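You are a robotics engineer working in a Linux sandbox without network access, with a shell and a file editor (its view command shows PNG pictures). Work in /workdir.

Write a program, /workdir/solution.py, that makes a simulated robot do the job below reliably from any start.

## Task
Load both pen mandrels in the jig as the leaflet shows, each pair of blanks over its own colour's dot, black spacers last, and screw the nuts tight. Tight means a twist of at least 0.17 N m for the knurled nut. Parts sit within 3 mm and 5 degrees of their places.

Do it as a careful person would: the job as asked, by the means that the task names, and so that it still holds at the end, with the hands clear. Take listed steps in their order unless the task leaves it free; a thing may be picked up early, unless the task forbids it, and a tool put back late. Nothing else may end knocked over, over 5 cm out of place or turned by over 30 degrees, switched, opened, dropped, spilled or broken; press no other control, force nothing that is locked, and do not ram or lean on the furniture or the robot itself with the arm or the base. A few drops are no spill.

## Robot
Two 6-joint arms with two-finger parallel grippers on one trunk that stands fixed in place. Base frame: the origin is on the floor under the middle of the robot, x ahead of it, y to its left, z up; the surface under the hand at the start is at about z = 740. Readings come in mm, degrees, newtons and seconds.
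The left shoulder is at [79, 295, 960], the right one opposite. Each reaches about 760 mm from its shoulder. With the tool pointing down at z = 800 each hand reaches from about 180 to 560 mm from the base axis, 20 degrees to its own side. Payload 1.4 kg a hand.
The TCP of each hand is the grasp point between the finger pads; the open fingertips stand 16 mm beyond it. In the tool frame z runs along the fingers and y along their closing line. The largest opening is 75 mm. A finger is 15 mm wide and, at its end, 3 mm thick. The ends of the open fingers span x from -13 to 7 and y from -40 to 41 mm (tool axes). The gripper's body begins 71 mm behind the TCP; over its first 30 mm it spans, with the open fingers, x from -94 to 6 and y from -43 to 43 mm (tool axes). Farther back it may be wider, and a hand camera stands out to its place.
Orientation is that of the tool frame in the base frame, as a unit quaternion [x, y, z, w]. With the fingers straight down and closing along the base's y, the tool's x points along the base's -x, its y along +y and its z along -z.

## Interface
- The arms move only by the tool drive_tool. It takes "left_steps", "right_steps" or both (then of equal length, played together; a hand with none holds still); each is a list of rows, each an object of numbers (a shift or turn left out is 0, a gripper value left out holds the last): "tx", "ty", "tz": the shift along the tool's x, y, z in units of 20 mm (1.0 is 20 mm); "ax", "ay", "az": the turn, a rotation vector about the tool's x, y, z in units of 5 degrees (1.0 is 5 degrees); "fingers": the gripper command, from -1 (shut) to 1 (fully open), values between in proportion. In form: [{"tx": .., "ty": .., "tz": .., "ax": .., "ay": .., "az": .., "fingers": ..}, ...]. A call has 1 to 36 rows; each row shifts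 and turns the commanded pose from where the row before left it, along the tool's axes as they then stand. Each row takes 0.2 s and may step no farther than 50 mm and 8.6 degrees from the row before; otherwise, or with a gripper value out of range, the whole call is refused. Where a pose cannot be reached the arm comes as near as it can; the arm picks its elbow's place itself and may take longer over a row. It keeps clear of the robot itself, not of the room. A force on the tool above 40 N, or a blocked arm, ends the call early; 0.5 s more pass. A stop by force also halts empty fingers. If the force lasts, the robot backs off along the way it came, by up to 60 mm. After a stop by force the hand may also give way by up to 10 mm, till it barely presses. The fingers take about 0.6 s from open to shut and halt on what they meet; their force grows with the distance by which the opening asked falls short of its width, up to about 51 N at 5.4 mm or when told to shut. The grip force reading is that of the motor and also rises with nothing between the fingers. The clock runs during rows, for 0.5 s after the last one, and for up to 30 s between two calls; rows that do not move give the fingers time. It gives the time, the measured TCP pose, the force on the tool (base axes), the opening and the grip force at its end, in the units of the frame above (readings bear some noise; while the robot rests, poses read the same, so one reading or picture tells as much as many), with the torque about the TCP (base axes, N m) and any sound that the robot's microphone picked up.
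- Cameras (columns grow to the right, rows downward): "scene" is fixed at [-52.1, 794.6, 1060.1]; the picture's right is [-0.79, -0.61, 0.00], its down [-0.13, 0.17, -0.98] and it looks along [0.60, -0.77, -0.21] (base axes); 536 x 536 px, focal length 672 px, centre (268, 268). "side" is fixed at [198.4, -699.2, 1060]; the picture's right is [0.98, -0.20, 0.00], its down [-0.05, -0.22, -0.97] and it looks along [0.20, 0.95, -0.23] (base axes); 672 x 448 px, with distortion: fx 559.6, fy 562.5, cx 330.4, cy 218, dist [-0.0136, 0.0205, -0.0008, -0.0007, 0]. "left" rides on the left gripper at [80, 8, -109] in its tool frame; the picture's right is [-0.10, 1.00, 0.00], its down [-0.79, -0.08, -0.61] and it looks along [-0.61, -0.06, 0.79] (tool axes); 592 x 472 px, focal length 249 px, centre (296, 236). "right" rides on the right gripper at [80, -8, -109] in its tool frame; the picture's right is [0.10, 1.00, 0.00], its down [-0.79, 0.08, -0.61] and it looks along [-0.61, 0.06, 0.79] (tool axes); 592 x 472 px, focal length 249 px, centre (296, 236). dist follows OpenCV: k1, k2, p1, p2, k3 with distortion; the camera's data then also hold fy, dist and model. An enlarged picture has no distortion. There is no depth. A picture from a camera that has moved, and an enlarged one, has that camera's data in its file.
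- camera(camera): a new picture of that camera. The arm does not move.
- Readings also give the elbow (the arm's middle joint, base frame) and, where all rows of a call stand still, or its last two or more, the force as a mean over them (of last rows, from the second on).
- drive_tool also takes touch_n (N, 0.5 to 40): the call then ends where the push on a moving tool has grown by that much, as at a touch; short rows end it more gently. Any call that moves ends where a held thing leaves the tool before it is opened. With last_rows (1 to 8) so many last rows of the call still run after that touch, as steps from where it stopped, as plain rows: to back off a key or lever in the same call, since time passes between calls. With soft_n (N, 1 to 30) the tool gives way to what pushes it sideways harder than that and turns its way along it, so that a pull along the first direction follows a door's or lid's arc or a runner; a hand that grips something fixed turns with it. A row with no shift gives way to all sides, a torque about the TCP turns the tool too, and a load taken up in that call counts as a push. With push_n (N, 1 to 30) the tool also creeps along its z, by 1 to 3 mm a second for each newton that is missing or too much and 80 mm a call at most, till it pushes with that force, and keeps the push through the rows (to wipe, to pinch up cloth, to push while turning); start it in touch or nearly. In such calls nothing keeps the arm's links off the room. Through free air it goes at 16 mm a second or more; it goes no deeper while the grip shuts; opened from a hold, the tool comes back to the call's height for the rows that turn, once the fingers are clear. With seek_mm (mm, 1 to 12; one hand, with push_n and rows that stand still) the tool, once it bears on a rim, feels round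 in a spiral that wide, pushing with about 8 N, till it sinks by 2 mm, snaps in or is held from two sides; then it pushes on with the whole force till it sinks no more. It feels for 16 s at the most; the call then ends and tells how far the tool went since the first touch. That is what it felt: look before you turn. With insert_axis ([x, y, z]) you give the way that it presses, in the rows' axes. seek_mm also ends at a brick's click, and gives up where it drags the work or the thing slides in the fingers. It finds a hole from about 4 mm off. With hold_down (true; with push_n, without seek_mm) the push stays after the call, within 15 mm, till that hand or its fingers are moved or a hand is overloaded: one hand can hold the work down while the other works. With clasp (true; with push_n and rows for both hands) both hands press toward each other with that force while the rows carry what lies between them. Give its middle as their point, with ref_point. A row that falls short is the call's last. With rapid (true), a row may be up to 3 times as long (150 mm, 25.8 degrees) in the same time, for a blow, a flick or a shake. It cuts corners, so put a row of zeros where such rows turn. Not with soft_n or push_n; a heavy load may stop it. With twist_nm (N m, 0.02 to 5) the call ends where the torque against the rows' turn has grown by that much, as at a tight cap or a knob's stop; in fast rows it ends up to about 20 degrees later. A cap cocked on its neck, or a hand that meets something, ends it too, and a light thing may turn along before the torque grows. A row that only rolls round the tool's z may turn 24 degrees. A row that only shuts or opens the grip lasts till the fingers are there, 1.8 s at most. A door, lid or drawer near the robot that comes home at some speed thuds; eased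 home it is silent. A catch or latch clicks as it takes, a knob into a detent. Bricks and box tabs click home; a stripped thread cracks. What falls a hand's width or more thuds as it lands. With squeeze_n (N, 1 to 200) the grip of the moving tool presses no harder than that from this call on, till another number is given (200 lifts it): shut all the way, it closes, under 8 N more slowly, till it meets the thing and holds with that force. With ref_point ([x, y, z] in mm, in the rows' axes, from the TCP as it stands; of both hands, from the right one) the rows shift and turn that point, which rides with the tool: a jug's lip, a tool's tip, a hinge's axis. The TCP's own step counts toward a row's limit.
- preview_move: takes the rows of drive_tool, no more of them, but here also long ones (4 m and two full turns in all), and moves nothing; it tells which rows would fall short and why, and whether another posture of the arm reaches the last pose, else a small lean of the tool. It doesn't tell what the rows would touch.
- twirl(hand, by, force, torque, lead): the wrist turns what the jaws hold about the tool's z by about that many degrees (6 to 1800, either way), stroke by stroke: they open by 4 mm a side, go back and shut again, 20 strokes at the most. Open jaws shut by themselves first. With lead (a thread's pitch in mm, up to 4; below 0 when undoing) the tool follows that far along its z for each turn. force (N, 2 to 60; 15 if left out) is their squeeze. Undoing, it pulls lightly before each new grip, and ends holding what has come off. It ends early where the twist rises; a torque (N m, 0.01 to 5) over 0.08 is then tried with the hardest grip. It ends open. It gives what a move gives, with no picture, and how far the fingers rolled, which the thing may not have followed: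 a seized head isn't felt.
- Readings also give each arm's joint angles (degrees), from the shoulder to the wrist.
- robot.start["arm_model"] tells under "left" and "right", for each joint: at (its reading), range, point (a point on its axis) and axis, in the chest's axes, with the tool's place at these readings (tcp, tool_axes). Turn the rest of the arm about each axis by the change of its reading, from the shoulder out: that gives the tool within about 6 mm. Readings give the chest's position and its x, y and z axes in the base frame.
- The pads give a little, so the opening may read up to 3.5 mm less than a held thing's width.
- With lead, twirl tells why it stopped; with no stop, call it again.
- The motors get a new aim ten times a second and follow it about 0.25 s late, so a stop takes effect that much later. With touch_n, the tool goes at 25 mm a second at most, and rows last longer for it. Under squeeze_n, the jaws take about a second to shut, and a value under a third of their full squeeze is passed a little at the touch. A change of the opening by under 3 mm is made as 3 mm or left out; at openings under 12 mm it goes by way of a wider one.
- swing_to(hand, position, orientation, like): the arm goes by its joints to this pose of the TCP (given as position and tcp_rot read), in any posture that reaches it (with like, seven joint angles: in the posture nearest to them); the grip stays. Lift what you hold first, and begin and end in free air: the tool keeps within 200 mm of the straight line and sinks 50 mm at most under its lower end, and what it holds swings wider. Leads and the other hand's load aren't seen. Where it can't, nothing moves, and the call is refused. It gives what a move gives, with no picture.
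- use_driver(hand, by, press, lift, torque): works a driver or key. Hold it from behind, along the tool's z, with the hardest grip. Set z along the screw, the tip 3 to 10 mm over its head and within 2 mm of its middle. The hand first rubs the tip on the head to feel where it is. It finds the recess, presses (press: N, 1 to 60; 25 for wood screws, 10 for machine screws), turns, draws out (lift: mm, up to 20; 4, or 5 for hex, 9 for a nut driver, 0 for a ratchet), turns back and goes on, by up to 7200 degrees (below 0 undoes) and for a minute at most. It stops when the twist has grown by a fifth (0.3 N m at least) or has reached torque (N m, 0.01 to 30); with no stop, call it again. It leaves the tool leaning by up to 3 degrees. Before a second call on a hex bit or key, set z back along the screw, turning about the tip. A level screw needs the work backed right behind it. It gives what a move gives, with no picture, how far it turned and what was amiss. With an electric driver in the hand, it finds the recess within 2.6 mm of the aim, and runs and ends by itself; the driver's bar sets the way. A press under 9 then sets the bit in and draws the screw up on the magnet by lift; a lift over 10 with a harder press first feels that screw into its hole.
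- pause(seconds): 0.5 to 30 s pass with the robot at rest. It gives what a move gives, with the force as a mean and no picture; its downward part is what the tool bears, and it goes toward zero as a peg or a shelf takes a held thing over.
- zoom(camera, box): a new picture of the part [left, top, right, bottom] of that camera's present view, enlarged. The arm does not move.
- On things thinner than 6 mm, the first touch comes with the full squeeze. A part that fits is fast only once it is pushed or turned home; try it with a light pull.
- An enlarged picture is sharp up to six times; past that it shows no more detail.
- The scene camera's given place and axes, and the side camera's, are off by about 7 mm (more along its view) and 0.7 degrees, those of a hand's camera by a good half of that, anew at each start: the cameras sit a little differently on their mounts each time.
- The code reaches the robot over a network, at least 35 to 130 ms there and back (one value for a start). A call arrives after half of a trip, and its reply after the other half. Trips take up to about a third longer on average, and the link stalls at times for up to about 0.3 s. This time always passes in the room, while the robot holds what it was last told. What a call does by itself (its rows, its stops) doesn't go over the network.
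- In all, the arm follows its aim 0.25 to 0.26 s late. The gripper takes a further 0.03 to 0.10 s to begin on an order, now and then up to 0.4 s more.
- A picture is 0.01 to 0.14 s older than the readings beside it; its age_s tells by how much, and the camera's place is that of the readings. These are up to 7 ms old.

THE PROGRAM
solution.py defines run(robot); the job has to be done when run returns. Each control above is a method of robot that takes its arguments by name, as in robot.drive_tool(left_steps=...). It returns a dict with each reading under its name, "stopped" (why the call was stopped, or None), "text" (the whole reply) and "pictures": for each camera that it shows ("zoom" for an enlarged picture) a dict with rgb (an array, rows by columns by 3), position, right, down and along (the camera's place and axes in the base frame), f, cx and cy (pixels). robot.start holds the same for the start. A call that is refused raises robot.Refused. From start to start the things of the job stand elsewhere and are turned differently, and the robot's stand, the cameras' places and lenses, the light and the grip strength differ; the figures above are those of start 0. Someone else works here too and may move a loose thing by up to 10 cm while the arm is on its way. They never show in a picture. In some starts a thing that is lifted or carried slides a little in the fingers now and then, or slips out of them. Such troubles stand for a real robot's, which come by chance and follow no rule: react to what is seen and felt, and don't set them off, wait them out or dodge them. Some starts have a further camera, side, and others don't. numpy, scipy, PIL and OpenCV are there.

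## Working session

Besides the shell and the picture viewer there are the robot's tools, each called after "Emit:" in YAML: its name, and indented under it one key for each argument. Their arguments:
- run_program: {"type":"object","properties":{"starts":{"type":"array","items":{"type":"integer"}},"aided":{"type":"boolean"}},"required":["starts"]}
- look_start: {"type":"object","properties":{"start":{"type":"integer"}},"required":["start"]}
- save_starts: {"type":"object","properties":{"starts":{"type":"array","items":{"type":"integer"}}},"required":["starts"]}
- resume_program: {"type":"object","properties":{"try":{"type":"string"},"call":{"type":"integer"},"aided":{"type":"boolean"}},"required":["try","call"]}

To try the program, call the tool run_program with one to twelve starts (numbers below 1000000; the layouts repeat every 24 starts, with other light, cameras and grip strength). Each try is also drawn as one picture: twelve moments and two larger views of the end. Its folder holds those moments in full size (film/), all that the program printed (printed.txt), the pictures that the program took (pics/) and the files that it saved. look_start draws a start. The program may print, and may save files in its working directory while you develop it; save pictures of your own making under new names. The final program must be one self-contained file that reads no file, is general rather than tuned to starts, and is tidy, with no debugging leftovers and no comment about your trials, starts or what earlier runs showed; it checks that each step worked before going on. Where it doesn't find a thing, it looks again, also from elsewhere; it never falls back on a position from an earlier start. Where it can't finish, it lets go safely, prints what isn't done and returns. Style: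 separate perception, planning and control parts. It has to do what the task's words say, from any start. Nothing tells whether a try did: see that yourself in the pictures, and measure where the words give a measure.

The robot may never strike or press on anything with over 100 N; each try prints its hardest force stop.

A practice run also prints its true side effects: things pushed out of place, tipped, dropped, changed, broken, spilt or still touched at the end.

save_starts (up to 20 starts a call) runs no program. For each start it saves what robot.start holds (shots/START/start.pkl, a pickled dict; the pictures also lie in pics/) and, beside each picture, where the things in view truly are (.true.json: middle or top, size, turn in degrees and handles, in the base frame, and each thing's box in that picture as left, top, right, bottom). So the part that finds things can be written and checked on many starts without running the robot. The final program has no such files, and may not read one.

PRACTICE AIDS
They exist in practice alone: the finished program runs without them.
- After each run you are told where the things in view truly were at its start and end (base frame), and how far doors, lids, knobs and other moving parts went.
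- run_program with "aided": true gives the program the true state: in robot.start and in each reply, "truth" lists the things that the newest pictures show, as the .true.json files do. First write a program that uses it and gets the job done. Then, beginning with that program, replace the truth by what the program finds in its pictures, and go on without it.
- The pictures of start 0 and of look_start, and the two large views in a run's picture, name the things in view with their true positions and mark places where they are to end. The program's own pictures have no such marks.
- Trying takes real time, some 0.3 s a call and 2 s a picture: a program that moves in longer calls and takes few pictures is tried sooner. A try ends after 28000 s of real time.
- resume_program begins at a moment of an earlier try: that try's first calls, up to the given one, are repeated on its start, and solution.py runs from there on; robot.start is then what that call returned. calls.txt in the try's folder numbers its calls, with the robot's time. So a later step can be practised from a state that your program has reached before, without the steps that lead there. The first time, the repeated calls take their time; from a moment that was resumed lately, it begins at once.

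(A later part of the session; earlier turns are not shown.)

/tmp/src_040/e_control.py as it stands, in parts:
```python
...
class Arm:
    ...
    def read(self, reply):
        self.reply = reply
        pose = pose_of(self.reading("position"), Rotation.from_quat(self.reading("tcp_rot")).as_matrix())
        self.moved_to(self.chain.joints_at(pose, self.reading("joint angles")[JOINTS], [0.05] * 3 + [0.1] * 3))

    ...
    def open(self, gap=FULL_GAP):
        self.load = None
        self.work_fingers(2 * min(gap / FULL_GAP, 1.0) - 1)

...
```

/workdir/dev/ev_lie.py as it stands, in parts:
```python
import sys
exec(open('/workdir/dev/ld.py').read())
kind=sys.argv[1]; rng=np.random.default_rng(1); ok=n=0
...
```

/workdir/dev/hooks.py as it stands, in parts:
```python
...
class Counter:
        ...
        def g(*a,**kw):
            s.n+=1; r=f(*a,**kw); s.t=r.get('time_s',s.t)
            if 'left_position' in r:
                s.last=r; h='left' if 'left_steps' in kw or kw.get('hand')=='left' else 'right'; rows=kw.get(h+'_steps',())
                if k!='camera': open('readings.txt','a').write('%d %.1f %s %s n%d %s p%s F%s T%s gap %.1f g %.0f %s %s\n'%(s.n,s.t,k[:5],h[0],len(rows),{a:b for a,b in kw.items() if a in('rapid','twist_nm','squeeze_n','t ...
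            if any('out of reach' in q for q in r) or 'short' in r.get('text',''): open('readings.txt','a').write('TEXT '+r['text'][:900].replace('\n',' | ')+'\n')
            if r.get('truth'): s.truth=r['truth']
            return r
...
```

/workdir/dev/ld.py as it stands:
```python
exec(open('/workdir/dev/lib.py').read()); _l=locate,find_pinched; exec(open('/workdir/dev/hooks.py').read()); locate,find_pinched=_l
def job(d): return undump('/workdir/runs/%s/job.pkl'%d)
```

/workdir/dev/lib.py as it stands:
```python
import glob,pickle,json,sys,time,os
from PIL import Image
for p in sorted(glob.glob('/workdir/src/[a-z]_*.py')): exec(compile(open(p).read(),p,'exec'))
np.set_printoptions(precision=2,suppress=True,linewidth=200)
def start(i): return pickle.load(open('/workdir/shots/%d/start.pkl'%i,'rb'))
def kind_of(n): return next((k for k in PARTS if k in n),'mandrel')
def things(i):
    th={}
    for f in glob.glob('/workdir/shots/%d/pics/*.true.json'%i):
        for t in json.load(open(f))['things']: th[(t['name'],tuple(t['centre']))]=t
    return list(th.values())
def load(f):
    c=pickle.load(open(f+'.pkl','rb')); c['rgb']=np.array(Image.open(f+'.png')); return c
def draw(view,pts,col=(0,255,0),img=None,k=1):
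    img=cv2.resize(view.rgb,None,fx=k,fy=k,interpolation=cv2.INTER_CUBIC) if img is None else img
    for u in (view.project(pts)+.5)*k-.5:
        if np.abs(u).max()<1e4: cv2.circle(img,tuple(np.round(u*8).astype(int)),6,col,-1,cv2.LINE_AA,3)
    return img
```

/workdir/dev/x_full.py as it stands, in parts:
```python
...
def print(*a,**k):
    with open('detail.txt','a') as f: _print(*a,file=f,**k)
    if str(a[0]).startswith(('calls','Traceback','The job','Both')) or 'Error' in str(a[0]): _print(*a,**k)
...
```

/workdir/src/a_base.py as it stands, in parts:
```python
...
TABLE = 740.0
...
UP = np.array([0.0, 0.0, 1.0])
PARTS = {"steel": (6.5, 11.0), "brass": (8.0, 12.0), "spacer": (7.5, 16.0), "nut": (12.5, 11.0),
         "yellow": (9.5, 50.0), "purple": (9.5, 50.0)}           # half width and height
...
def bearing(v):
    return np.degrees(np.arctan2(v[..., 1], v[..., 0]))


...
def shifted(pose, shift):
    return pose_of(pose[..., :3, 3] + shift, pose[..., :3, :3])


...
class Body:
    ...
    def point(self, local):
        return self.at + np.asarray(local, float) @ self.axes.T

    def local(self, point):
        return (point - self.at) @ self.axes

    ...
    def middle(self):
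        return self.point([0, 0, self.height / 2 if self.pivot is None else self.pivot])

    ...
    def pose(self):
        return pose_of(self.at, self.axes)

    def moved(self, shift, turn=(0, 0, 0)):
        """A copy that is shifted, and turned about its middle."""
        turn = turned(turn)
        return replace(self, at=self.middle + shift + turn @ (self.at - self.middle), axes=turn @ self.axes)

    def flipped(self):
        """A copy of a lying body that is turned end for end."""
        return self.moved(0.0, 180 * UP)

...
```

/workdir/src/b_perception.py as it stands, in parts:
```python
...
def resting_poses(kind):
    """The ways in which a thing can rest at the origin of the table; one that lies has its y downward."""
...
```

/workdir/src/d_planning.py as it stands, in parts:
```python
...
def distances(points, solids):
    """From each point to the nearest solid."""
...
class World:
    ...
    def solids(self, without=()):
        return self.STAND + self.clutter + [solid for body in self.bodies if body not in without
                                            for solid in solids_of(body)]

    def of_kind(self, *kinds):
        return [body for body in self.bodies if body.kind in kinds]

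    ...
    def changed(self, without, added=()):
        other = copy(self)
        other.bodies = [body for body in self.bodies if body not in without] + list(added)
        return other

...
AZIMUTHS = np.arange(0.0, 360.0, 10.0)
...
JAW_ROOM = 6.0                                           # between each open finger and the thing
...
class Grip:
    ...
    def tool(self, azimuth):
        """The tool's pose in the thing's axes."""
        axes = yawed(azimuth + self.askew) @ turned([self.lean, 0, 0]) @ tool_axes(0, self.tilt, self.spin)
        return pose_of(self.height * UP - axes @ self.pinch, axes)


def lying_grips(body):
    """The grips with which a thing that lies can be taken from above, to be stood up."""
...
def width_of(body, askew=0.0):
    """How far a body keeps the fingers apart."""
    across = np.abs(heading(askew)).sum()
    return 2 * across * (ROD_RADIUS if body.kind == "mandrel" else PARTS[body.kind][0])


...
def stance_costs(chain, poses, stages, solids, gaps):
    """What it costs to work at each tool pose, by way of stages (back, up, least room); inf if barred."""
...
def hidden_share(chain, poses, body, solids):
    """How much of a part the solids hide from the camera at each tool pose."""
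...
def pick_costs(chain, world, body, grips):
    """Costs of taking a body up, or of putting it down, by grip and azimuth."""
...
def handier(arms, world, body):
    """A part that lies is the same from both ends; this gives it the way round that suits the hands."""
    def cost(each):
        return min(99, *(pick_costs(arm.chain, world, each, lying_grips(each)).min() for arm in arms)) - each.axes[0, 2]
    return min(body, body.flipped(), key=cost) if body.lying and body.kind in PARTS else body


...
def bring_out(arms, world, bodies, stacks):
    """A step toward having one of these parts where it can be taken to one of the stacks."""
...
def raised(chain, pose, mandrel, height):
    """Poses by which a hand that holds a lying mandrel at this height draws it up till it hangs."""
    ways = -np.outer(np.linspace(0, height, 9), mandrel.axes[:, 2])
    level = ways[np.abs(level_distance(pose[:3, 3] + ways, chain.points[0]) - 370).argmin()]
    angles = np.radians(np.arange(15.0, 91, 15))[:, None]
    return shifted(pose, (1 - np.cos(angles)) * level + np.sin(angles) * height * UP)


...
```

```bash
cd /workdir; cat src/f_survey.py; grep -n "def resting_poses" -A25 src/b_perception.py
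```

```text
class Survey:
    """Looks over the table with both hands, calibrates the arms and maps what it finds."""

    def __init__(self, arms, world):
        self.arms, self.world = arms, world
        self.shots, self.fingertips = [], {}
        self.random = np.random.default_rng(0)
        cells = np.stack(np.meshgrid(*[np.arange(*ends, 30) for ends in AREA], [TABLE + 6]), -1).reshape(-1, 3)
        self.cells = cells[np.min([level_distance(cells, arm.chain.points[0]) for arm in arms], 0) < 700]
        self.unseen = np.ones(len(self.cells))

    def take_turn(self, arm):
        for other in self.arms:
            if other is not arm:
                other.park()

    def shoot(self, arm):
        view = arm.wide_view()
        sightings = [(part.kind, view.project(part.middle), part.score, part.yaw) for part in find_parts(view, 0.52)]
        view.forget()
        self.unseen *= 1 - 0.75 * in_sight(arm.chain, arm.joints[None], self.cells, self.screens())[0]
        return Shot(arm.chain, arm.joints, arm.play, view, sightings)

    def screens(self):
        return [solid for body in self.world.of_kind("jig", "rack") for solid in solids_of(body)]

    def learn(self, arm):
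        """Take a shot and let it correct the calibration."""
        known = [part for part, _ in gather(self.shots, 16)]
        self.shots.append(self.shoot(arm))
        align(self.shots[-1], known)
        self.calibrate(22)

    def calibrate(self, tolerance):
        return adjust([arm.chain for arm in self.arms], self.shots, gather(self.shots, tolerance), self.fingertips)

    def interest(self, places):
        """What a look at each cell is worth: most where it is unseen and near to these places."""
        nearest = level_distance(self.cells[:, None], places).min(1)
        return self.unseen * (0.15 + np.exp(-(nearest / 170) ** 2))

    def go_to_best(self, arm, poses, merit):
        for index in np.argsort(-merit)[:8]:
            way = route(arm.chain, arm.joints, poses[index], self.world.solids(), arm.gap, arm.load)
            with suppress(Stopped):
                if way:
                    return arm.follow(way[1:], rest=4)
        raise Trouble(f"the {arm.side} arm finds no place to look from")

    def high_poses(self, arm):
        """Poses to look down from, and how well each shows each cell."""
        self.take_turn(arm)
        poses = viewpoints(arm.chain, self.world, 900, TABLE + 295, (8, 38), self.random)
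        return poses, in_sight(arm.chain, poses, self.cells, self.screens())

    def explore(self, arm, looks):
        """Look from above at the parts of the table that have been seen least."""
        poses, sight = self.high_poses(arm)
        for _ in range(looks):
            marks = np.array([part.middle for part, _ in gather(self.shots, 16)]).reshape(-1, 3)
            overlap = np.minimum(in_sight(arm.chain, poses, marks, self.screens()).sum(1), 4) + 0.5
            self.go_to_best(arm, poses, sight @ self.interest(marks if len(marks) else [[400.0, 0, TABLE]]) * overlap)
            self.learn(arm)

    def refine(self, arm, looks):
        """Look at the parts from postures like those of the work, each unlike those before."""
        self.take_turn(arm)
        poses = viewpoints(arm.chain, self.world, 900, TABLE + 130, (20, 48), self.random)
        marks = np.array([part.middle for part, members in gather(self.shots, 12) if len(members) > 1])
        sight = np.minimum(in_sight(arm.chain, poses, marks, self.screens()).sum(1), 7)
        for _ in range(looks):
            before = np.array([shot.joints for shot in self.shots if shot.chain is arm.chain])
            self.go_to_best(arm, poses, sight * np.linalg.norm(poses[:, None] - before, axis=-1).min(1) ** 0.7)
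            self.learn(arm)

    def see_fingertips(self, arm):
        views = [shot.view for shot in self.shots if shot.chain is arm.chain]
        own = copy(views[0])
        own.pose = arm.chain.mount()
        self.fingertips[arm.chain] = find_fingertips(views, own.project(FINGERTIP * [[1, -1, 1], [1, 1, 1]]))

    def map_fixtures(self):
        views = [shot.view for shot in self.shots]
        jig, rack = find_jig(views), find_mandrels(views)
        if jig and rack:
            self.world.jig, self.world.bodies = jig, [jig, *rack]
        return bool(jig and rack)

    def map_parts(self):
        """Put the best-seen parts of each kind on the map; tells whether all are there."""
        self.world.bodies = [body for body in self.world.bodies if body not in self.world.loose(*PARTS)]
        views = [shot.view for shot in self.shots]
        for part, members in sorted(gather(self.shots, 10), key=lambda group: -group[0].score):
            if (len(self.world.of_kind(part.kind)) < COUNTS[part.kind] and len(members) > 1
                    and all(level_distance(part.at, other.at) > 12 for other in self.world.bodies)):
                self.world.bodies.append(confirm(part, views, [3, 3, 0, 0, 0, 10 * (part.kind in BLANKS)], (3, 2, 2)))
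        return not self.world.missing()

    def map_clutter(self):
        solids = [solid for body in self.world.bodies for solid in solids_of(body)]
        circles = find_clutter([shot.view for shot in self.shots], lambda cells: distances(cells + UP, solids) < 25)
        self.world.clutter = [column(place, radius + 20) for place, radius in circles]

    def run(self):
        for arm in self.arms:
            arm.rise()
        for attempt in range(4):
            for arm in self.arms:
                self.explore(arm, 3 if attempt else 5)
            self.calibrate(14)
            if self.map_fixtures():
                break
        else:
            raise Trouble("the jig and the mandrels were not found")
        self.map_parts()
        self.map_clutter()
        for arm in self.arms[::-1]:
            self.refine(arm, 5)
            self.see_fingertips(arm)
        for attempts_left in (2, 1, 0):
            self.calibrate(10)
            self.map_fixtures()
            if self.map_parts() or not attempts_left:
                break
            for arm in self.arms:
                self.explore(arm, 2)
        self.map_clutter()
        self.world.mark_spots()
        self.world.stacks = [Stack(self.world.jig, side) for side in (1, -1)]

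    # ---- Things that have gone astray

    def mask_known(self, arm, view):
        for hull in finger_hulls(arm.pose, arm.gap) + [hull for body in self.world.bodies for hull in hulls_of(body)]:
            view.hide(hull)
        return view

    def is_new(self, place, least):
        """Whether a place on the table is this far from all that the map holds."""
        return AREA[0][0] - 30 < place[0] < AREA[0][1] and distances(place[None], self.world.solids())[0] > least

    def strays(self, arm, shot, lost):
        """The missing things that close views show where a shot has something that is not on the map."""
        view, tried, found = self.mask_known(arm, shot.view), [], []
        patches = sorted(find_patches(view), key=lambda patch: level_distance(view.at_height(patch[0], TABLE), lost))
        for pixel, kinds in [(pixel, (kind,)) for kind, pixel, *_ in shot.sightings] + patches:
            place = view.at_height(pixel, TABLE + 8)
            kinds = [kind for kind in self.world.missing() if kind in kinds]
            new = self.is_new(place, 5) or "mandrel" in kinds and self.is_new(view.at_height(pixel, TABLE + SHANK + 13), 5)
            if (kinds and new and len(tried) < 7 and level_distance(place, view.eye) < 520
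                    and all(level_distance(place, other) > 10 for other in tried)):
                tried.append(place)
                close = self.mask_known(arm, arm.close_view(place[None], 75 if "mandrel" in kinds else 35))
                found.append(max((identify(kind, close, place) for kind in kinds), key=lambda body: body.score))
        return [body for body in found if body.score > 0.55 and self.is_new(body.middle, 3)]

    def review(self, lost):
        """Find what the map lacks, beginning round the place where it was lost; two looks have to agree."""
        self.shots, self.unseen, earlier, latest = [], np.ones(len(self.cells)), [], []
        for arm in sorted(self.arms, key=lambda arm: level_distance(arm.chain.points[0], lost)) * 3:
            poses, sight = self.high_poses(arm)
            for _ in range(4):
                wanted = self.interest([lost]) + sum(40 * (level_distance(self.cells, body.middle) < 30) for body in latest)
                self.go_to_best(arm, poses, sight @ wanted * (span(poses, arm.joints) > 150))
                self.shots.append(self.shoot(arm))
                earlier, latest = earlier + latest, self.strays(arm, self.shots[-1], lost)
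                for body, other in product(latest, earlier):
                    if agree(body, other) and body.kind in self.world.missing() and self.is_new(body.middle, 3):
                        best = max(body, other, key=lambda each: each.score)
                        best = best.moved((body.middle + other.middle) / 2 - best.middle)
                        self.world.bodies.append(handier(self.arms, self.world, best))
                if not self.world.missing():
                    return
        raise Hopeless(f"a thing is not found again ({', '.join(self.world.missing())})")
655:def resting_poses(kind):
656-    """The ways in which a thing can rest at the origin of the table; one that lies has its y downward."""
657-    if kind == "mandrel":
658-        body, rest, angles = replace(shank_of(Body(kind, np.zeros(3))), pivot=59.0), COLLAR_FLAT, np.arange(0.0, 360, 8)
659-    else:
660-        body, rest, angles = Body(kind, np.zeros(3)), PARTS[kind][0], np.arange(0.0, 180, 10)
661-    lying = [body.moved(rest * UP - body.middle, turn_of(yawed(angle) @ turned([-90, 0, 0]))) for angle in angles]
662-    return lying + [body.moved(0.0, angle * UP) for angle in range(0, 90 if kind in BLANKS else 1 if kind in PARTS else 60, 10)]
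663-
664-
665-def identify(kind, view, place):
666-    """The likeliest pose of a thing of this kind that rests on the table, and is seen toward place."""
667-    fineness, radius = (1.0, 42) if kind == "mandrel" else (2.0, 20)
668-    coarse, pixel, tried = view.reduced(min(1.0, fineness * view.depth(place) / view.focal)), view.project(place), []
669-    for body in resting_poses(kind):
670-        body = body.moved(view.at_height(pixel, TABLE + body.middle[2]) - body.middle)
671-        tried.append((slide(body, coarse, radius, detail=int(fineness)), body.middle[2]))
672-    found = []
673-    for rough, height in sorted(tried, key=lambda pair: -pair[0].score)[:4]:
674-        body = locate(rough, view, 2, 6 * UP * (rough.lying or kind in (*BLANKS, "mandrel")))
675-        rests = view.at_height(view.project(body.middle), height)
676-        found.append(body.moved(rests - body.middle))
677-        found[-1].score *= abs(view.depth(rests) / view.depth(body.middle) - 1) < 0.12
678-    best = max(found, key=lambda body: body.score)
679-    best.score *= looks_black(best, view) if kind == "mandrel" else kind in kinds_for(*colour_of(best, view)[:3])
680-    return best
```

```bash
cd /workdir; cat > /tmp/dbg1.py <<'EOF'
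import sys
exec(open('/workdir/dev/ld.py').read())
J=job('040_start7'); W=J.world; W.mishaps=[]
rng=np.random.default_rng(1)
for s in W.stacks: s.bodies=s.bodies[:0]
W.bodies=[b for b in W.bodies if b.at[2]<760 and b.kind!='mandrel' or b is W.of_kind('mandrel')[0]]
n=0
for t in range(400):
    b=resting_poses('mandrel')[0]; b=replace(b,feature=None,pivot=None)
    spot=W.spots[rng.integers(len(W.spots))]+np.r_[rng.normal(size=2)*25,0]
    b=b.moved(0.,rng.uniform(0,360)*UP); b=b.moved((spot-b.at)*[1,1,0])
    pts=b.point(np.outer(np.linspace(0,b.height,12),UP))
    if distances(pts,W.solids()).min()<12 or b.at[0]<200: continue
    n+=1
    W2=W.changed([],[b]); grips=lying_grips(b)
    print('at',b.at.round(),'axis',b.axes[:,2].round(2),'y',b.axes[:,1].round(2))
    for arm in J.arms:
        chain=arm.chain; solids=W2.solids([b])
        poses=b.pose@np.array([g.tool(AZIMUTHS[AZIMUTHS==90]) for g in grips])
        gaps=np.c_[[width_of(b,g.askew)+2*JAW_ROOM for g in grips]]
        st=stance_costs(chain,poses,((0,0,2.5),(0,15,2.5),(0,30,5)),solids,gaps)
        hid=hidden_share(chain,shifted(poses,30*UP),b,solids)
        ways=np.array([raised(chain,pose,b,g.height) for pose,g in zip(poses[:,0],grips)])
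        wc=stance_costs(chain,ways,((0,0,5),),solids,gaps)
        print(arm.side,'stance',np.isfinite(st).sum(),'hid',(hid<=.3).sum(),'ways',np.isfinite(wc).sum(0),'all',np.isfinite(pick_costs(chain,W2,b,grips)).sum(), 'tool z',poses[12,0,:3,2].round(2),poses[12,0,:3,3].round())
    if n>5: break
EOF
python3 /tmp/dbg1.py
```

```text
at [551. -52.  11.] axis [0.32 0.95 0.  ] y [ 0.  0. -1.]
left stance 0 hid 30 ways [0 0 0 0 0 0] all 0 tool z [ 0.  0. -1.] [608. 120.  18.]
right stance 0 hid 30 ways [0 0 0 0 0 0] all 0 tool z [ 0.  0. -1.] [608. 120.  18.]
at [513. -29.  11.] axis [0.88 0.47 0.  ] y [ 0.  0. -1.]
left stance 0 hid 30 ways [0 0 0 0 0 0] all 0 tool z [ 0.  0. -1.] [672.  56.  18.]
right stance 0 hid 30 ways [0 0 0 0 0 0] all 0 tool z [ 0.  0. -1.] [672.  56.  18.]
at [ 319. -133.   11.] axis [1.   0.02 0.  ] y [ 0.  0. -1.]
left stance 0 hid 30 ways [0 0 0 0 0 0] all 0 tool z [ 0. -0. -1.] [ 500. -129.   18.]
right stance 0 hid 30 ways [0 0 0 0 0 0] all 0 tool z [ 0. -0. -1.] [ 500. -129.   18.]
at [424. -98.  11.] axis [0.97 0.24 0.  ] y [ 0.  0. -1.]
left stance 0 hid 30 ways [0 0 0 0 0 0] all 0 tool z [ 0. -0. -1.] [599. -55.  18.]
right stance 0 hid 30 ways [0 0 0 0 0 0] all 0 tool z [ 0. -0. -1.] [599. -55.  18.]
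at [ 365. -199.   11.] axis [-0.57 -0.82  0.  ] y [-0. -0. -1.]
left stance 0 hid 30 ways [0 0 0 0 0 0] all 0 tool z [-0. -0. -1.] [ 261. -347.   18.]
right stance 0 hid 30 ways [0 0 0 0 0 0] all 0 tool z [-0. -0. -1.] [ 261. -347.   18.]
at [ 310. -126.   11.] axis [1. 0. 0.] y [ 0.  0. -1.]
left stance 0 hid 30 ways [0 0 0 0 0 0] all 0 tool z [ 0. -0. -1.] [ 491. -126.   18.]
right stance 0 hid 30 ways [0 0 0 0 0 0] all 0 tool z [ 0. -0. -1.] [ 491. -126.   18.]
```

```bash
cd /workdir; sed -i 's/b=b.moved((spot-b.at)\*\[1,1,0\])/b=b.moved((spot-b.at)*[1,1,0]+TABLE*UP)/' dev/ev_lie.py; time python3 dev/ev_lie.py mandrel 040_start7 040_start14 040_start16 040_start19 040_start10; time python3 dev/ev_lie.py steel 040_start7 040_start14 040_start16
```

```text
040_start7 [589  62]:71:None [612 -222]:18:r125/12 [151  -9]:-171:None [509 104]:-10:l125/5 [246  11]:-146:l108/5 [247 -43]:-177:None [289 156]:129:l90/2 [605 -117]:60:None
040_start14 [631 -281]:-87:None [648 -270]:-39:None [325 -134]:165:r90/3 [675  77]:89:None [652 -131]:3:None [312 107]:-136:l90/2 [504 -135]:-166:r90/3 [328 319]:123:l90/2
040_start16 [647 195]:-35:None [300 -73]:-115:r90/2 [330 114]:-120:l90/2 [652  12]:59:None [258 -11]:166:None [370 230]:-168:l90/2 [609 -62]:-90:None [698   8]:27:None
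040_start19 [436 -96]:163:r90/3 [432 -200]:-70:r90/2 [298 -62]:-166:r90/3 [331  97]:-154:l90/3 [545 -175]:-51:r108/6 [519 -320]:-63:r108/4 [301 151]:153:l90/3 [652 -306]:-41:None
040_start10 [370 154]:115:l90/2 [308 165]:122:l90/2 [535 -180]:-81:None [276 315]:164:None [273 335]:154:l90/6 [665 280]:66:None [354 -51]:147:r90/2 [413 346]:132:l72/6
23 of 40
040_start7 [552 -47]:71:None [325 -133]:1:None [362 -204]:55:None [316 -126]:0:None [484 -209]:-103:r68/4 [359 109]:-45:None [283 -124]:60:r76/7 [515 -116]:-67:r76/8
040_start14 [616 -215]:123:r60/9 [696 -110]:25:None [483 -179]:18:None [642 105]:37:None [557 186]:-10:None [625 -205]:122:r60/14 [502 229]:-1:None [383 -80]:-134:l76/10
040_start16 [436 -66]:-25:other [405 129]:61:l60/9 [430  53]:-133:l76/10 [402 -113]:42:r76/8 [602 214]:33:None [563 282]:-2:None [567 297]:45:None [571 226]:74:None
10 of 24
real	0m4.898s
user	0m4.966s
sys	0m0.099s

real	0m9.334s
user	0m9.581s
sys	0m0.284s
```

```bash
cd /workdir; cat > /tmp/dbg2.py <<'EOF'
import sys
exec(open('/workdir/dev/ld.py').read())
kind=sys.argv[1]; rng=np.random.default_rng(1)
for d in sys.argv[2:]:
  J=job(d); W=J.world; W.mishaps=[]; n=0
  for t in range(400):
    b=resting_poses(kind)[0]; b=replace(b,feature=None,pivot=None)
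    spot=W.spots[rng.integers(len(W.spots))]+np.r_[rng.normal(size=2)*25,0]
    b=b.moved(0.,rng.uniform(0,360)*UP); b=b.moved((spot-b.at)*[1,1,0]+TABLE*UP)
    pts=b.point(np.outer(np.linspace(0,b.height,12),UP))
    room=distances(pts,W.solids()).min()
    if room<PARTS[kind][0]+2 or b.at[0]<200: continue
    n+=1
    line='%s ax %4d room %3d jig %s:'%(b.middle[:2].round(),bearing(b.axes[:,2]),room,W.jig.local(b.middle)[:2].round())
    for bb in (b,b.flipped()):
      W2=W.changed([],[bb]); grips=lying_grips(bb)
      for arm in J.arms:
        chain=arm.chain; solids=W2.solids([bb])
        poses=bb.pose@np.array([g.tool(AZIMUTHS[AZIMUTHS==90]) for g in grips])
        gaps=np.c_[[width_of(bb,g.askew)+2*JAW_ROOM for g in grips]]
        r=np.isfinite(stance_costs(chain,poses,((0,0,2.5),(0,15,2.5),(0,30,5)),[],gaps)).sum()
        st=np.isfinite(stance_costs(chain,poses,((0,0,2.5),(0,15,2.5),(0,30,5)),solids,gaps)).sum()
        hid=hidden_share(chain,shifted(poses,30*UP),bb,solids)
        line+='  %s r%d s%d h%d a%d'%(arm.side[0],r,st,(hid<=.3).sum(),np.isfinite(pick_costs(chain,W2,bb,grips)).sum())
    b2=handier(J.arms,W,b); W2=W.changed([],[b2]); T=bring_out(J.arms,W2,[b2],W2.stacks[:1])
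    print(line, T is not None)
    if n>=8: break
EOF
python3 /tmp/dbg2.py steel 040_start7 040_start14 040_start16
```

```text
[552. -47.] ax   71 room  24 jig [122.  -9.]:  l r0 s0 h3 a0  r r0 s0 h3 a0  l r0 s0 h3 a0  r r0 s0 h3 a0 False
[ 325. -133.] ax    1 room  10 jig [-108.  -90.]:  l r0 s0 h3 a0  r r3 s0 h3 a0  l r3 s0 h3 a0  r r0 s0 h3 a0 False
[ 362. -204.] ax -124 room  37 jig [ -72. -161.]:  l r0 s0 h3 a0  r r0 s0 h3 a0  l r0 s0 h3 a0  r r3 s0 h3 a0 False
[ 316. -126.] ax    0 room  17 jig [-116.  -83.]:  l r0 s0 h3 a0  r r3 s0 h3 a0  l r3 s0 h3 a0  r r0 s0 h3 a0 False
[ 484. -209.] ax   76 room  36 jig [  50. -170.]:  l r0 s0 h3 a0  r r2 s0 h3 a0  l r0 s0 h3 a0  r r3 s3 h3 a3 True
[359. 109.] ax  -45 room  50 jig [-67. 151.]:  l r2 s0 h3 a0  r r3 s0 h3 a0  l r0 s0 h3 a0  r r0 s0 h3 a0 False
[ 283. -124.] ax   60 room  22 jig [-149.  -80.]:  l r2 s2 h3 a2  r r3 s1 h3 a1  l r0 s0 h3 a0  r r0 s0 h3 a0 True
[ 515. -116.] ax  112 room  33 jig [ 83. -78.]:  l r0 s0 h3 a0  r r3 s0 h3 a0  l r0 s0 h3 a0  r r3 s2 h3 a2 True
[ 616. -215.] ax  -56 room  92 jig [  91. -259.]:  l r0 s0 h3 a0  r r0 s0 h3 a0  l r0 s0 h3 a0  r r3 s3 h3 a3 True
[ 696. -110.] ax   25 room  70 jig [ 171. -154.]:  l r0 s0 h3 a0  r r0 s0 h3 a0  l r0 s0 h3 a0  r r0 s0 h3 a0 False
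[ 483. -179.] ax   18 room 120 jig [ -42. -223.]:  l r0 s0 h3 a0  r r0 s0 h3 a0  l r0 s0 h3 a0  r r0 s0 h3 a0 False
[642. 105.] ax   37 room  11 jig [116.  62.]:  l r0 s0 h3 a0  r r0 s0 h3 a0  l r0 s0 h3 a0  r r0 s0 h3 a0 False
[557. 186.] ax  -10 room  41 jig [ 31. 142.]:  l r0 s0 h3 a0  r r0 s0 h3 a0  l r0 s0 h3 a0  r r0 s0 h3 a0 False
[ 625. -205.] ax  -57 room  80 jig [ 101. -249.]:  l r0 s0 h3 a0  r r0 s0 h3 a0  l r0 s0 h3 a0  r r1 s1 h3 a1 True
[502. 229.] ax  178 room  28 jig [-25. 185.]:  l r0 s0 h3 a0  r r0 s0 h3 a0  l r0 s0 h3 a0  r r0 s0 h3 a0 False
[383. -80.] ax -134 room  51 jig [-142. -124.]:  l r2 s2 h3 a2  r r0 s0 h3 a0  l r3 s0 h3 a0  r r1 s0 h3 a0 True
[436. -66.] ax  154 room  20 jig [-106. -176.]:  l r0 s0 h3 a0  r r1 s0 h3 a0  l r0 s0 h3 a0  r r1 s0 h3 a0 True
[405. 129.] ax -118 room  12 jig [-132.   19.]:  l r3 s1 h3 a1  r r0 s0 h3 a0  l r3 s1 h3 a1  r r0 s0 h3 a0 True
[430.  53.] ax -133 room  26 jig [-109.  -58.]:  l r3 s1 h3 a1  r r0 s0 h3 a0  l r3 s0 h3 a0  r r0 s0 h3 a0 True
[ 402. -113.] ax   42 room  33 jig [-141. -222.]:  l r0 s0 h3 a0  r r1 s1 h3 a1  l r0 s0 h3 a0  r r0 s0 h3 a0 True
[602. 214.] ax -146 room  15 jig [67. 99.]:  l r0 s0 h3 a0  r r0 s0 h3 a0  l r0 s0 h3 a0  r r0 s0 h3 a0 False
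[563. 282.] ax  177 room  36 jig [ 29. 169.]:  l r0 s0 h3 a0  r r0 s0 h3 a0  l r0 s0 h3 a0  r r0 s0 h3 a0 False
[567. 297.] ax -134 room  27 jig [ 35. 183.]:  l r0 s0 h3 a0  r r0 s0 h3 a0  l r0 s0 h3 a0  r r0 s0 h3 a0 False
[571. 226.] ax -105 room   8 jig [ 36. 113.]:  l r3 s0 h3 a0  r r0 s0 h3 a0  l r0 s0 h3 a0  r r0 s0 h3 a0 False
```

```bash
cd /workdir; ls runs/040_start14 | grep -v see_ | head -30; grep -l "left the\|leaves the\|slipped" runs/0[34]*/printed.txt | wc -l; grep -h "Setback" runs/0[34]*/printed.txt | cut -c1-110 | sed 's/[0-9]\+/N/g' | sort | uniq -c | sort -rn | head -40
```

```text
calls.txt
detail.txt
end.png
film
film.png
job.pkl
log.pkl
pics
printed.txt
readings.txt
review1.pkl
review2.pkl
sees.pkl
setback1.png
setback2.png
setback3.png
setback4.png
solution.py
3
    116 Setback: the left arm can't go straight to its goal.
     44 Setback: the mandrel is not seen where it should be.
     22 Setback: the mandrel is not seen in the hand.
     14 Setback: the steel is not seen where it should be.
     10 Setback: the mandrel keeps sliding through the fingers.
      4 Setback: the nut is not seen where it should be.
      4 Setback: the left arm has no free way.
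      4 Setback: the brass is not seen where it should be.
      3 Setback: the steel is not seen in the hand.
      2 Setback: the left arm can't reach its goal.
      2 Setback: the held thing left (on purpose).
      2 Setback: the fingers did not close on the steel as they should.
      1 Setback: the steel slid in the fingers.
      1 Setback: the spacer is not seen where it should be.
      1 Setback: the right arm was stopped: stopped in row N (right hand): the held thing left the tool; the commanded
      1 Setback: the right arm was stopped: stopped in row N (right hand): the held thing left the tool; the commande
      1 Setback: the right arm was stopped: stopped in row N (right hand): the arm was blocked (hand on something outs
      1 Setback: the right arm was stopped: out of reach.
      1 Setback: the right arm has no free way.
      1 Setback: the right arm can't reach its goal.
      1 Setback: the mandrel slid in the fingers.
      1 Setback: the left arm was stopped: stopped in row N (left hand): the held thing left the tool; the commanded 
      1 Setback: the left arm was stopped: stopped in row N (left hand): the force on the tool passed its limit at N 
      1 Setback: the left arm was stopped: stopped in row N (left hand): the force on the tool passed its limit at N
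      1 Setback: the left arm was stopped: out of reach.
      1 Setback: the fingers did not close on the purple as they should.
      1 Setback: the fingers did not close on the brass as they should.
```

```bash
cd /workdir; cat dev/x_full.py; cat dev/x_short.py; tail -30 runs/040_start14/printed.txt | cut -c1-600
```

```text
VERBOSE[0]=0
_print=print
def print(*a,**k):
    with open('detail.txt','a') as f: _print(*a,file=f,**k)
    if str(a[0]).startswith(('calls','Traceback','The job','Both')) or 'Error' in str(a[0]): _print(*a,**k)
_take,_screw,_step,_review=Job.take,Worker.screw_down,Job.step,Survey.review
def take(s,T):
    r=T.arm.robot; print('  >',T.body.kind,T.body.at[:2].round(),T.arm.side[0],'tilt',T.grip.tilt,'lean',T.grip.lean,'askew',T.grip.askew,'az',T.taking,T.leaving,'cost %.1f'%T.cost,T.goal.at[:2] if isinstance(T.goal,Body) else T.goal and T.goal.colour,'call',r.n,'see',SEEN[0],'t %.0f'%r.t); _take(s,T)
def screw_down(s,*a):
    r=s.arm.robot; print('  > screw',s.arm.side[0],a[1].tilt,a[2],'call',r.n,'see',SEEN[0],'t %.0f'%r.t); _screw(s,*a)
SETB=[0]
def step(s):
    try: _step(s)
    except (Trouble,Hopeless):
        SETB[0]+=1; r=s.arms[0].robot; print('   !%d'%SETB[0],' '.join(f.name for f in traceback.extract_tb(__import__('sys').exc_info()[2])[2:]),'call',r.n,'see',SEEN[0],'gap',[a.gap for a in s.arms]); snap(r,'setback%d'%SETB[0]); raise
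def review(s,*a):
    try: _review(s,*a)
    finally:
        print('   review',len(s.shots),[(b.kind,b.middle.round(),b.lying,round(b.yaw),round(b.score,2)) for b in s.world.bodies[-1:]],s.world.missing()); dump(s.shots,'review%d.pkl'%SETB[0])
Job.take,Worker.screw_down,Job.step,Survey.review=take,screw_down,step,review
_run=run
def run(robot):
    robot=Counter(robot); J=[]; init=Job.__init__; t=time.time()
    def keep(s,*a): J.append(s); init(s,*a)
    Job.__init__=keep
    try: _run(robot)
    except Exception: print(traceback.format_exc()[-900:])
    snap(robot,'end')
    dump(J[0],'job.pkl'); dump([l for l in LOG if l[0]!='see'],'log.pkl')
    for l in LOG:
        if l[0]=='see': l[4].rgb=np.ascontiguousarray(l[4].rgb)
    dump([l for l in LOG if l[0]=='see'],'sees.pkl')
    print('calls',robot.n,'setbacks',SETB[0],'t %.0f'%robot.t,'real %.0f'%(time.time()-t),[len(s.bodies) for s in J[0].world.stacks],[s.tight for s in J[0].world.stacks])
LEVEL=3
class Enough(Exception): pass
_step2=Job.step
def step2(s):
    if not s.worker and min(len(k.bodies) for k in s.world.stacks)>=LEVEL: raise Hopeless('enough')
    _step2(s)
Job.step=step2
The job is not done: enough.
calls 550 setbacks 4 t 868 real 534 [3, 3] [False, False]
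```

```bash
cd /workdir; for f in $(grep -lE "held thing left the tool|not in the hand|steel is not seen in the hand|slid in" runs/0[34]*/detail.txt runs/0[34]*/printed.txt 2>/dev/null); do echo "== $f"; grep -E "held thing left the tool|not in the hand|steel is not seen in the hand|slid in|review" $f | cut -c1-200 | head -6; done; cat runs/040_start14/detail.txt | grep -E '^  >|Setback|review| !' | cut -c1-220
```

```text
== runs/034_start0/detail.txt
Setback: the steel is not seen in the hand.
<run_path>.Unseen: the steel is not seen in the hand
Trying again: the steel is not seen in the hand.
== runs/034_start1/detail.txt
Setback: the steel is not seen in the hand.
<run_path>.Unseen: the steel is not seen in the hand
Not done: the steel is not seen in the hand.
== runs/034_start2/detail.txt
Trying again: the steel is not seen in the hand.
== runs/034_start3/detail.txt
Setback: the steel is not seen in the hand.
<run_path>.Unseen: the steel is not seen in the hand
Not done: the steel is not seen in the hand.
== runs/035_start2/detail.txt
Setback: the steel slid in the fingers.
== runs/035_start5/detail.txt
Setback: the mandrel slid in the fingers.
== runs/036_start11/detail.txt
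   review 10 [('spacer', array([ 407., -213.])), ('nut', array([ 598., -110.])), ('nut', array([ 372., -119.])), ('spacer', array([534., -62.])), ('steel', array([ 348., -228.])), ('purple', array([50
Setback: the right arm was stopped: stopped in row 8 (right hand): the held thing left the tool; the commanded pose is now the measured one.
   review 6 [('nut', array([597., -78.]))]
== runs/036_start14/detail.txt
Setback: the left arm was stopped: stopped in row 29 (left hand): the held thing left the tool; the commanded pose is now the measured one.
   review 6 [('yellow', array([423., 165.])), ('nut', array([424.,  18.])), ('brass', array([431., 126.])), ('spacer', array([434., 240.])), ('spacer', array([369., -20.])), ('purple', array([617., 12
   review 22 [('nut', array([424.,  18.])), ('brass', array([431., 126.])), ('yellow', array([424., 166.])), ('brass', array([663.,  60.])), ('purple', array([619., 121.])), ('yellow', array([646., 17
   review 22 [('yellow', array([423., 166.])), ('brass', array([431., 127.])), ('nut', array([424.,  18.])), ('purple', array([374.,  93.])), ('spacer', array([434., 240.])), ('spacer', array([369., -
   review 18 [('nut', array([424.,  17.])), ('spacer', array([434., 240.])), ('brass', array([389., 158.])), ('purple', array([618., 121.])), ('spacer', array([370., -20.])), ('yellow', array([646., 1
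   review 10 [('nut', array([424.,  18.])), ('spacer', array([370., -19.])), ('spacer', array([434., 240.])), ('purple', array([619., 120.])), ('nut', array([ 345., -201.])), ('steel', array([391.,  6
== runs/036_start7/detail.txt
Setback: the right arm was stopped: stopped in row 29 (right hand): the held thing left the tool; the commanded pose is now the measured one.
   review 6 [('nut', array([ 515., -167.])), ('yellow', array([532.,  -8.])), ('spacer', array([ 346., -300.])), ('purple', array([ 332., -156.])), ('spacer', array([ 342., -112.])), ('brass', array([
== runs/037_start2/detail.txt
Trying again: the mandrel has slid in the fingers.
== runs/038_start2/detail.txt
Trying again: the mandrel has slid in the fingers.
   review 4 [('mandrel', array([371., 120., 871.]), np.False_, 0, 0.68)] []
   review 4 [('mandrel', array([418., 141., 871.]), np.False_, 0, 0.55)] []
   review 4 [('mandrel', array([391., 150., 871.]), np.False_, 0, 0.98)] []
   review 2 [('steel', array([360., -32., 746.]), np.True_, -83, np.float64(0.73))] []
   review 24 [('steel', array([422.,  50., 829.]), np.False_, -50, 0.73)] ['yellow']
== runs/039_start2/detail.txt
Trying again: the mandrel has slid in the fingers.
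   review 2 [('mandrel', array([512.,  54., 751.]), np.True_, 29, np.float64(0.79))] []
   review 2 [('mandrel', array([336., 102., 751.]), np.True_, 96, np.float64(0.78))] []
== runs/040_start14/detail.txt
   review 2 [('brass', array([640., -21., 746.]), np.False_, 0, np.float64(0.95))] []
Setback: the right arm was stopped: stopped in row 6 (right hand): the held thing left the tool; the commanded pose is now the measured one.
   review 2 [('steel', array([ 433., -104.,  746.]), np.False_, 0, np.float64(0.83))] []
== runs/040_start16/detail.txt
Setback: the spacer slid in the fingers.
== runs/034_start0/printed.txt
Setback: the steel is not seen in the hand.
Trying again: the steel is not seen in the hand.
== runs/034_start1/printed.txt
Setback: the steel is not seen in the hand.
Not done: the steel is not seen in the hand.
== runs/034_start2/printed.txt
Trying again: the steel is not seen in the hand.
== runs/034_start3/printed.txt
Setback: the steel is not seen in the hand.
Not done: the steel is not seen in the hand.
== runs/035_start2/printed.txt
Setback: the steel slid in the fingers.
== runs/035_start5/printed.txt
Setback: the mandrel slid in the fingers.
== runs/036_start11/printed.txt
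Setback: the right arm was stopped: stopped in row 8 (right hand): the held thing left the tool; the commanded pose is now the measured one.
== runs/036_start14/printed.txt
Setback: the left arm was stopped: stopped in row 29 (left hand): the held thing left the tool; the commanded pose is now the measured one.
== runs/036_start7/printed.txt
Setback: the right arm was stopped: stopped in row 29 (right hand): the held thing left the tool; the commanded pose is now the measured one.
== runs/037_start2/printed.txt
Trying again: the mandrel has slid in the fingers.
  > brass [664.  60.] l tilt 45 lean 20 askew 0.0 az 290.0 310.0 cost 17.4 [ 390. -100.] call 74 see 0 t 177
   !1 take take take come_from_above look call 78 see 1 gap [27.6, 75.0]
Setback: the brass is not seen where it should be.
   review 2 [('brass', array([640., -21., 746.]), np.False_, 0, np.float64(0.95))] []
  > steel [605. -27.] r tilt 45 lean 0 askew 0.0 az 70.0 30.0 cost 10.2 [ 430. -100.] call 89 see 9 t 210
   !2 deliver put_down straight glide glide drive send call 112 see 14 gap [39.7, 0.0]
Setback: the right arm was stopped: stopped in row 6 (right hand): the held thing left the tool; the commanded pose is now the measured one.
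   review 2 [('steel', array([ 433., -104.,  746.]), np.False_, 0, np.float64(0.83))] []
  > mandrel [522. 293.] l tilt 62 lean 0.0 askew 0.0 az 170.0 350.0 cost 5.2 purple call 130 see 50 t 283
   !3 take take take come_from_the_side call 137 see 51 gap [29.8, 12.1]
Setback: the mandrel is turned.
  > mandrel [512. 296.] l tilt 62 lean 0.0 askew 0.0 az 200.0 320.0 cost 5.2 purple call 140 see 51 t 310
   !4 take take take come_from_the_side call 144 see 52 gap [29.8, 12.1]
Setback: the mandrel is turned.
  > mandrel [527. 294.] l tilt 62 lean 0.0 askew 0.0 az 230.0 350.0 cost 6.8 purple call 147 see 52 t 322
  > mandrel [589. 293.] l tilt 62 lean 0.0 askew 0.0 az 180.0 0.0 cost 6.3 yellow call 198 see 71 t 385
  > steel [ 433. -104.] l tilt 45 lean 0.0 askew 0.0 az 310.0 330.0 cost 5.2 purple call 255 see 94 t 447
  > steel [ 462. -172.] r tilt 45 lean 0.0 askew 0.0 az 20.0 30.0 cost 5.3 yellow call 401 see 126 t 627
  > purple [374.  93.] l tilt 48 lean 0.0 askew 0.0 az 270.0 0.0 cost 5.5 purple call 453 see 139 t 705
  > yellow [424. 166.] r tilt 57 lean 0.0 askew 0.0 az 0.0 0.0 cost 9.1 yellow call 510 see 153 t 792
```

```bash
cd /workdir; for d in 036_start11 036_start14 036_start7 040_start14; do echo "== $d"; grep -B6 -A3 "held thing left" runs/$d/detail.txt | cut -c1-170 | grep -E '^  >| !|Setback'; done; head -3 runs/040_start14/readings.txt; grep -h INJECT runs/03[89]*/detail.txt; cat dev/hooks.py
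```

```text
== 036_start11
  > nut [ 598. -110.] r tilt 45 lean 0.0 askew 0.0 az 20.0 90.0 cost 6.2 purple call 784 see 158 t 1536
   !2 deliver start_nut engage travel follow glide glide drive send call 805 see 163 gap [32.9, 0.0]
Setback: the right arm was stopped: stopped in row 8 (right hand): the held thing left the tool; the commanded pose is now the measured one.
  > nut [597. -78.] r tilt 45 lean 0.0 askew 0.0 az 30.0 60.0 cost 7.1 purple call 828 see 163 t 1615
== 036_start14
  > steel [434.  91.] l tilt 39 lean 0.0 askew 0.0 az 260.0 330.0 cost 7.2 purple call 205 see 27 t 394
   !1 deliver thread_part engage travel follow glide glide drive send call 234 see 32 gap [0.0, 27.3]
Setback: the left arm was stopped: stopped in row 29 (left hand): the held thing left the tool; the commanded pose is now the measured one.
  > steel [391.  61.] r tilt 39 lean 0 askew 0.0 az 110.0 30.0 cost 4.9 [ 390. -100.] call 257 see 32 t 492
   !2 take take take_part look call 262 see 33 gap [12.1, 24.5]
== 036_start7
   !19 deliver thread_part engage look call 964 see 209 gap [25.3, 11.2]
Setback: the mandrel is not seen where it should be.
   !20 recover put_back put_down travel follow glide glide drive send call 969 see 209 gap [25.3, 0.0]
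Setback: the right arm was stopped: stopped in row 29 (right hand): the held thing left the tool; the commanded pose is now the measured one.
  > steel [285. -86.] l tilt 45 lean 0.0 askew 0.0 az 300.0 320.0 cost 10.9 purple call 993 see 209 t 1799
== 040_start14
  > steel [605. -27.] r tilt 45 lean 0 askew 0.0 az 70.0 30.0 cost 10.2 [ 430. -100.] call 89 see 9 t 210
   !2 deliver put_down straight glide glide drive send call 112 see 14 gap [39.7, 0.0]
Setback: the right arm was stopped: stopped in row 6 (right hand): the held thing left the tool; the commanded pose is now the measured one.
  > mandrel [522. 293.] l tilt 62 lean 0.0 askew 0.0 az 170.0 350.0 cost 5.2 purple call 130 see 50 t 283
   !3 take take take come_from_the_side call 137 see 51 gap [29.8, 12.1]
1 2.8 drive l n11  p[ 288.7  167.8 1052.3] F[ 1. -0.  2.] T[0.01 0.03 0.05] gap 75.0 g 0  
2 6.2 drive r n14  p[ 267.5  -53.8 1052.7] F[2. 0. 2.] T[-0.04 -0.03 -0.03] gap 75.0 g 0  
3 6.9 swing r n0  p[ 267.5  -53.9 1052.7] F[2. 1. 2.] T[-0.04  0.02 -0.03] gap 75.0 g 0  
   INJECT mandrel [ 473.  173. 1020.] call 129
   INJECT mandrel [476. 148. 928.] call 260
   INJECT mandrel [408.  27. 929.] call 100
   INJECT mandrel [390. 118. 929.] call 166
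   INJECT steel [379.  -4. 964.] call 613
   INJECT yellow [311. 153. 949.] call 759
   INJECT mandrel [461. 116. 927.] call 106
   INJECT mandrel [455.  86. 928.] call 140
   INJECT steel [ 513. -198.  940.] call 287
   INJECT yellow [426. -64. 882.] call 391
   INJECT mandrel [426.  64. 926.] call 98
   INJECT mandrel [396.   1. 926.] call 146
   INJECT steel [ 479. -206.  826.] call 284
   INJECT yellow [412. 101. 977.] call 381
   INJECT mandrel [413.  32. 937.] call 101 
   INJECT mandrel [410. 139. 929.] call 189 topple
   INJECT mandrel [458. 113. 925.] call 89 
   INJECT mandrel [514. 140. 927.] call 124 topple
   INJECT mandrel [428.  67. 927.] call 92 
   INJECT mandrel [ 411. -117.  930.] call 139 topple
   INJECT mandrel [454.  89. 929.] call 124 
   INJECT mandrel [423.   7. 929.] call 177 topple
import pickle, os, time, io, glob, traceback, json
from PIL import Image
np.set_printoptions(precision=2,suppress=True,linewidth=200)
class Counter:
    def __init__(s,robot): s.__dict__.update(robot=robot,n=0,start=robot.start,Refused=robot.Refused,t=robot.start['time_s'],truth=robot.start.get('truth'),last=robot.start)
    def __getattr__(s,k):
        f=getattr(s.robot,k)
        def g(*a,**kw):
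            s.n+=1; r=f(*a,**kw); s.t=r.get('time_s',s.t)
            if 'left_position' in r:
                s.last=r; h='left' if 'left_steps' in kw or kw.get('hand')=='left' else 'right'; rows=kw.get(h+'_steps',())
                if k!='camera': open('readings.txt','a').write('%d %.1f %s %s n%d %s p%s F%s T%s gap %.1f g %.0f %s %s\n'%(s.n,s.t,k[:5],h[0],len(rows),{a:b for a,b in kw.items() if a in('rapid','twist_nm','squeeze_n','touch_n','soft_n','push_n')} or '',np.round(r[h+'_position'],1),np.round(r[h+'_wrist_force'],0),np.round(r[h+'_torque'],2),r[h+'_finger_gap'],r[h+'_gripper_force'],r.get('stopped') or '',{a:b for a,b in r.items() if not a.startswith(('left','right','chest')) and a not in('text','pictures','time_s','stopped','truth')} or ''))
            if any('out of reach' in q for q in r) or 'short' in r.get('text',''): open('readings.txt','a').write('TEXT '+r['text'][:900].replace('\n',' | ')+'\n')
            if r.get('truth'): s.truth=r['truth']
            return r
        return g
NAMES=('Fix','Body','View','Shot','Chain','World','Arm','Survey','Job','Transfer','Grip','Stack','Worker','Lookout')
class P(pickle.Pickler):
    def persistent_id(s,o):
        if type(o).__name__=='Counter': return 'robot'
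        if type(o).__name__=='function' and o.__name__ in globals(): return o.__name__
        if isinstance(o,type) and o.__name__ in NAMES : return o.__name__
    def reducer_override(s,o):
        if type(o).__name__ in NAMES and not isinstance(o,type):
            import copyreg
            d={k:v for k,v in o.__dict__.items() if k!='edges'}
            if 'rgb' in d: d['rgb']=cv2.imencode('.png',d['rgb'])[1].tobytes()
            return copyreg._reconstructor,(type(o),object,None),d
        return NotImplemented
def dump(o,name):
    with open(name,'wb') as f: P(f).dump(o)
def undump(name,robot=None):
    class U(pickle.Unpickler):
        def persistent_load(s,k): return robot if k=='robot' else globals()[k]
    def setstate(s,d):
        s.__dict__.update(d)
        if isinstance(s.rgb,bytes): s.rgb=cv2.imdecode(np.frombuffer(s.rgb,np.uint8),-1)
    View.__setstate__=setstate
    return U(open(name,'rb')).load()
VERBOSE=[1]; LOG=[]; SEEN=[0]
def _wrap():
    global locate,find_pinched
    g,t,l,fp=Arm.glide,Arm.tap,locate,find_pinched
    def glide(s,way,*a,**k):
        b=s.joints; g(s,way,*a,**k); LOG.append(('glide',s.side,b,np.array(way),s.aim,s.joints,s.chain.loads(s.joints),s.load.kind if s.load else None,s.bias(s.joints)))
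    def tap(s,w):
        b=s.joints; st=s.stiction.copy(); t(s,w); LOG.append(('tap',s.side,b,w,st,s.joints,s.chain.loads(b),s.load.kind if s.load else None,s.bias(s.joints)))
    def loc(body,view,*a,**k): return show(l(body,view,*a,**k),body,view,a,k)
    def pin(body,p,h,view,*a): return show(fp(body,p,h,view,*a),body,view,(p,h,*a),{'pinched':1})
    def show(f,body,view,a,k):
        if os.getcwd().count('/runs/') or os.path.exists('pics'):
            img=view.rgb.copy()
            for u in view.project(contour(f,view.eye,3)[0]):
                if np.abs(u).max()<1e4: cv2.circle(img,tuple(np.round(u*8).astype(int)),6,(0,255,0),-1,cv2.LINE_AA,3)
            img=np.ascontiguousarray(img[::-1,::-1]); cv2.putText(img,'%s %.2f'%(f.kind,f.score),(5,460),0,.7,(255,0,0),2)
            if VERBOSE[0]: print('  see',SEEN[0]+1,f.kind,f.middle-body.middle,turn_of(f.axes@body.axes.T).round(1),'%.2f'%f.score)
            SEEN[0]+=1; Image.fromarray(img).save('see_%03d.jpg'%SEEN[0],quality=88); v=copy(view); v.forget(); LOG.append(('see',SEEN[0],body,f,v,a,k))
        return f
    Arm.glide,Arm.tap,locate,find_pinched=glide,tap,loc,pin
_wrap()
def snap(robot,name,cam='scene',box=None):
    p=(robot.zoom(camera=cam,box=box)['pictures']['zoom'] if box else robot.camera(camera=cam)['pictures'][cam]); Image.fromarray(np.asarray(p['rgb'])).save(name+'.png')
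def resumed(robot,path):
    """state saved by an earlier try"""
    robot=Counter(robot); return robot,undump('/workdir/runs/'+path,robot)
def draw(view,pts,col=(0,255,0),img=None,k=1):
    img=cv2.resize(view.rgb,None,fx=k,fy=k,interpolation=cv2.INTER_CUBIC) if img is None else img
    for u in (view.project(pts)+.5)*k-.5:
        if np.abs(u).max()<1e4: cv2.circle(img,tuple(np.round(u*8).astype(int)),6,col,-1,cv2.LINE_AA,3)
    return img
```

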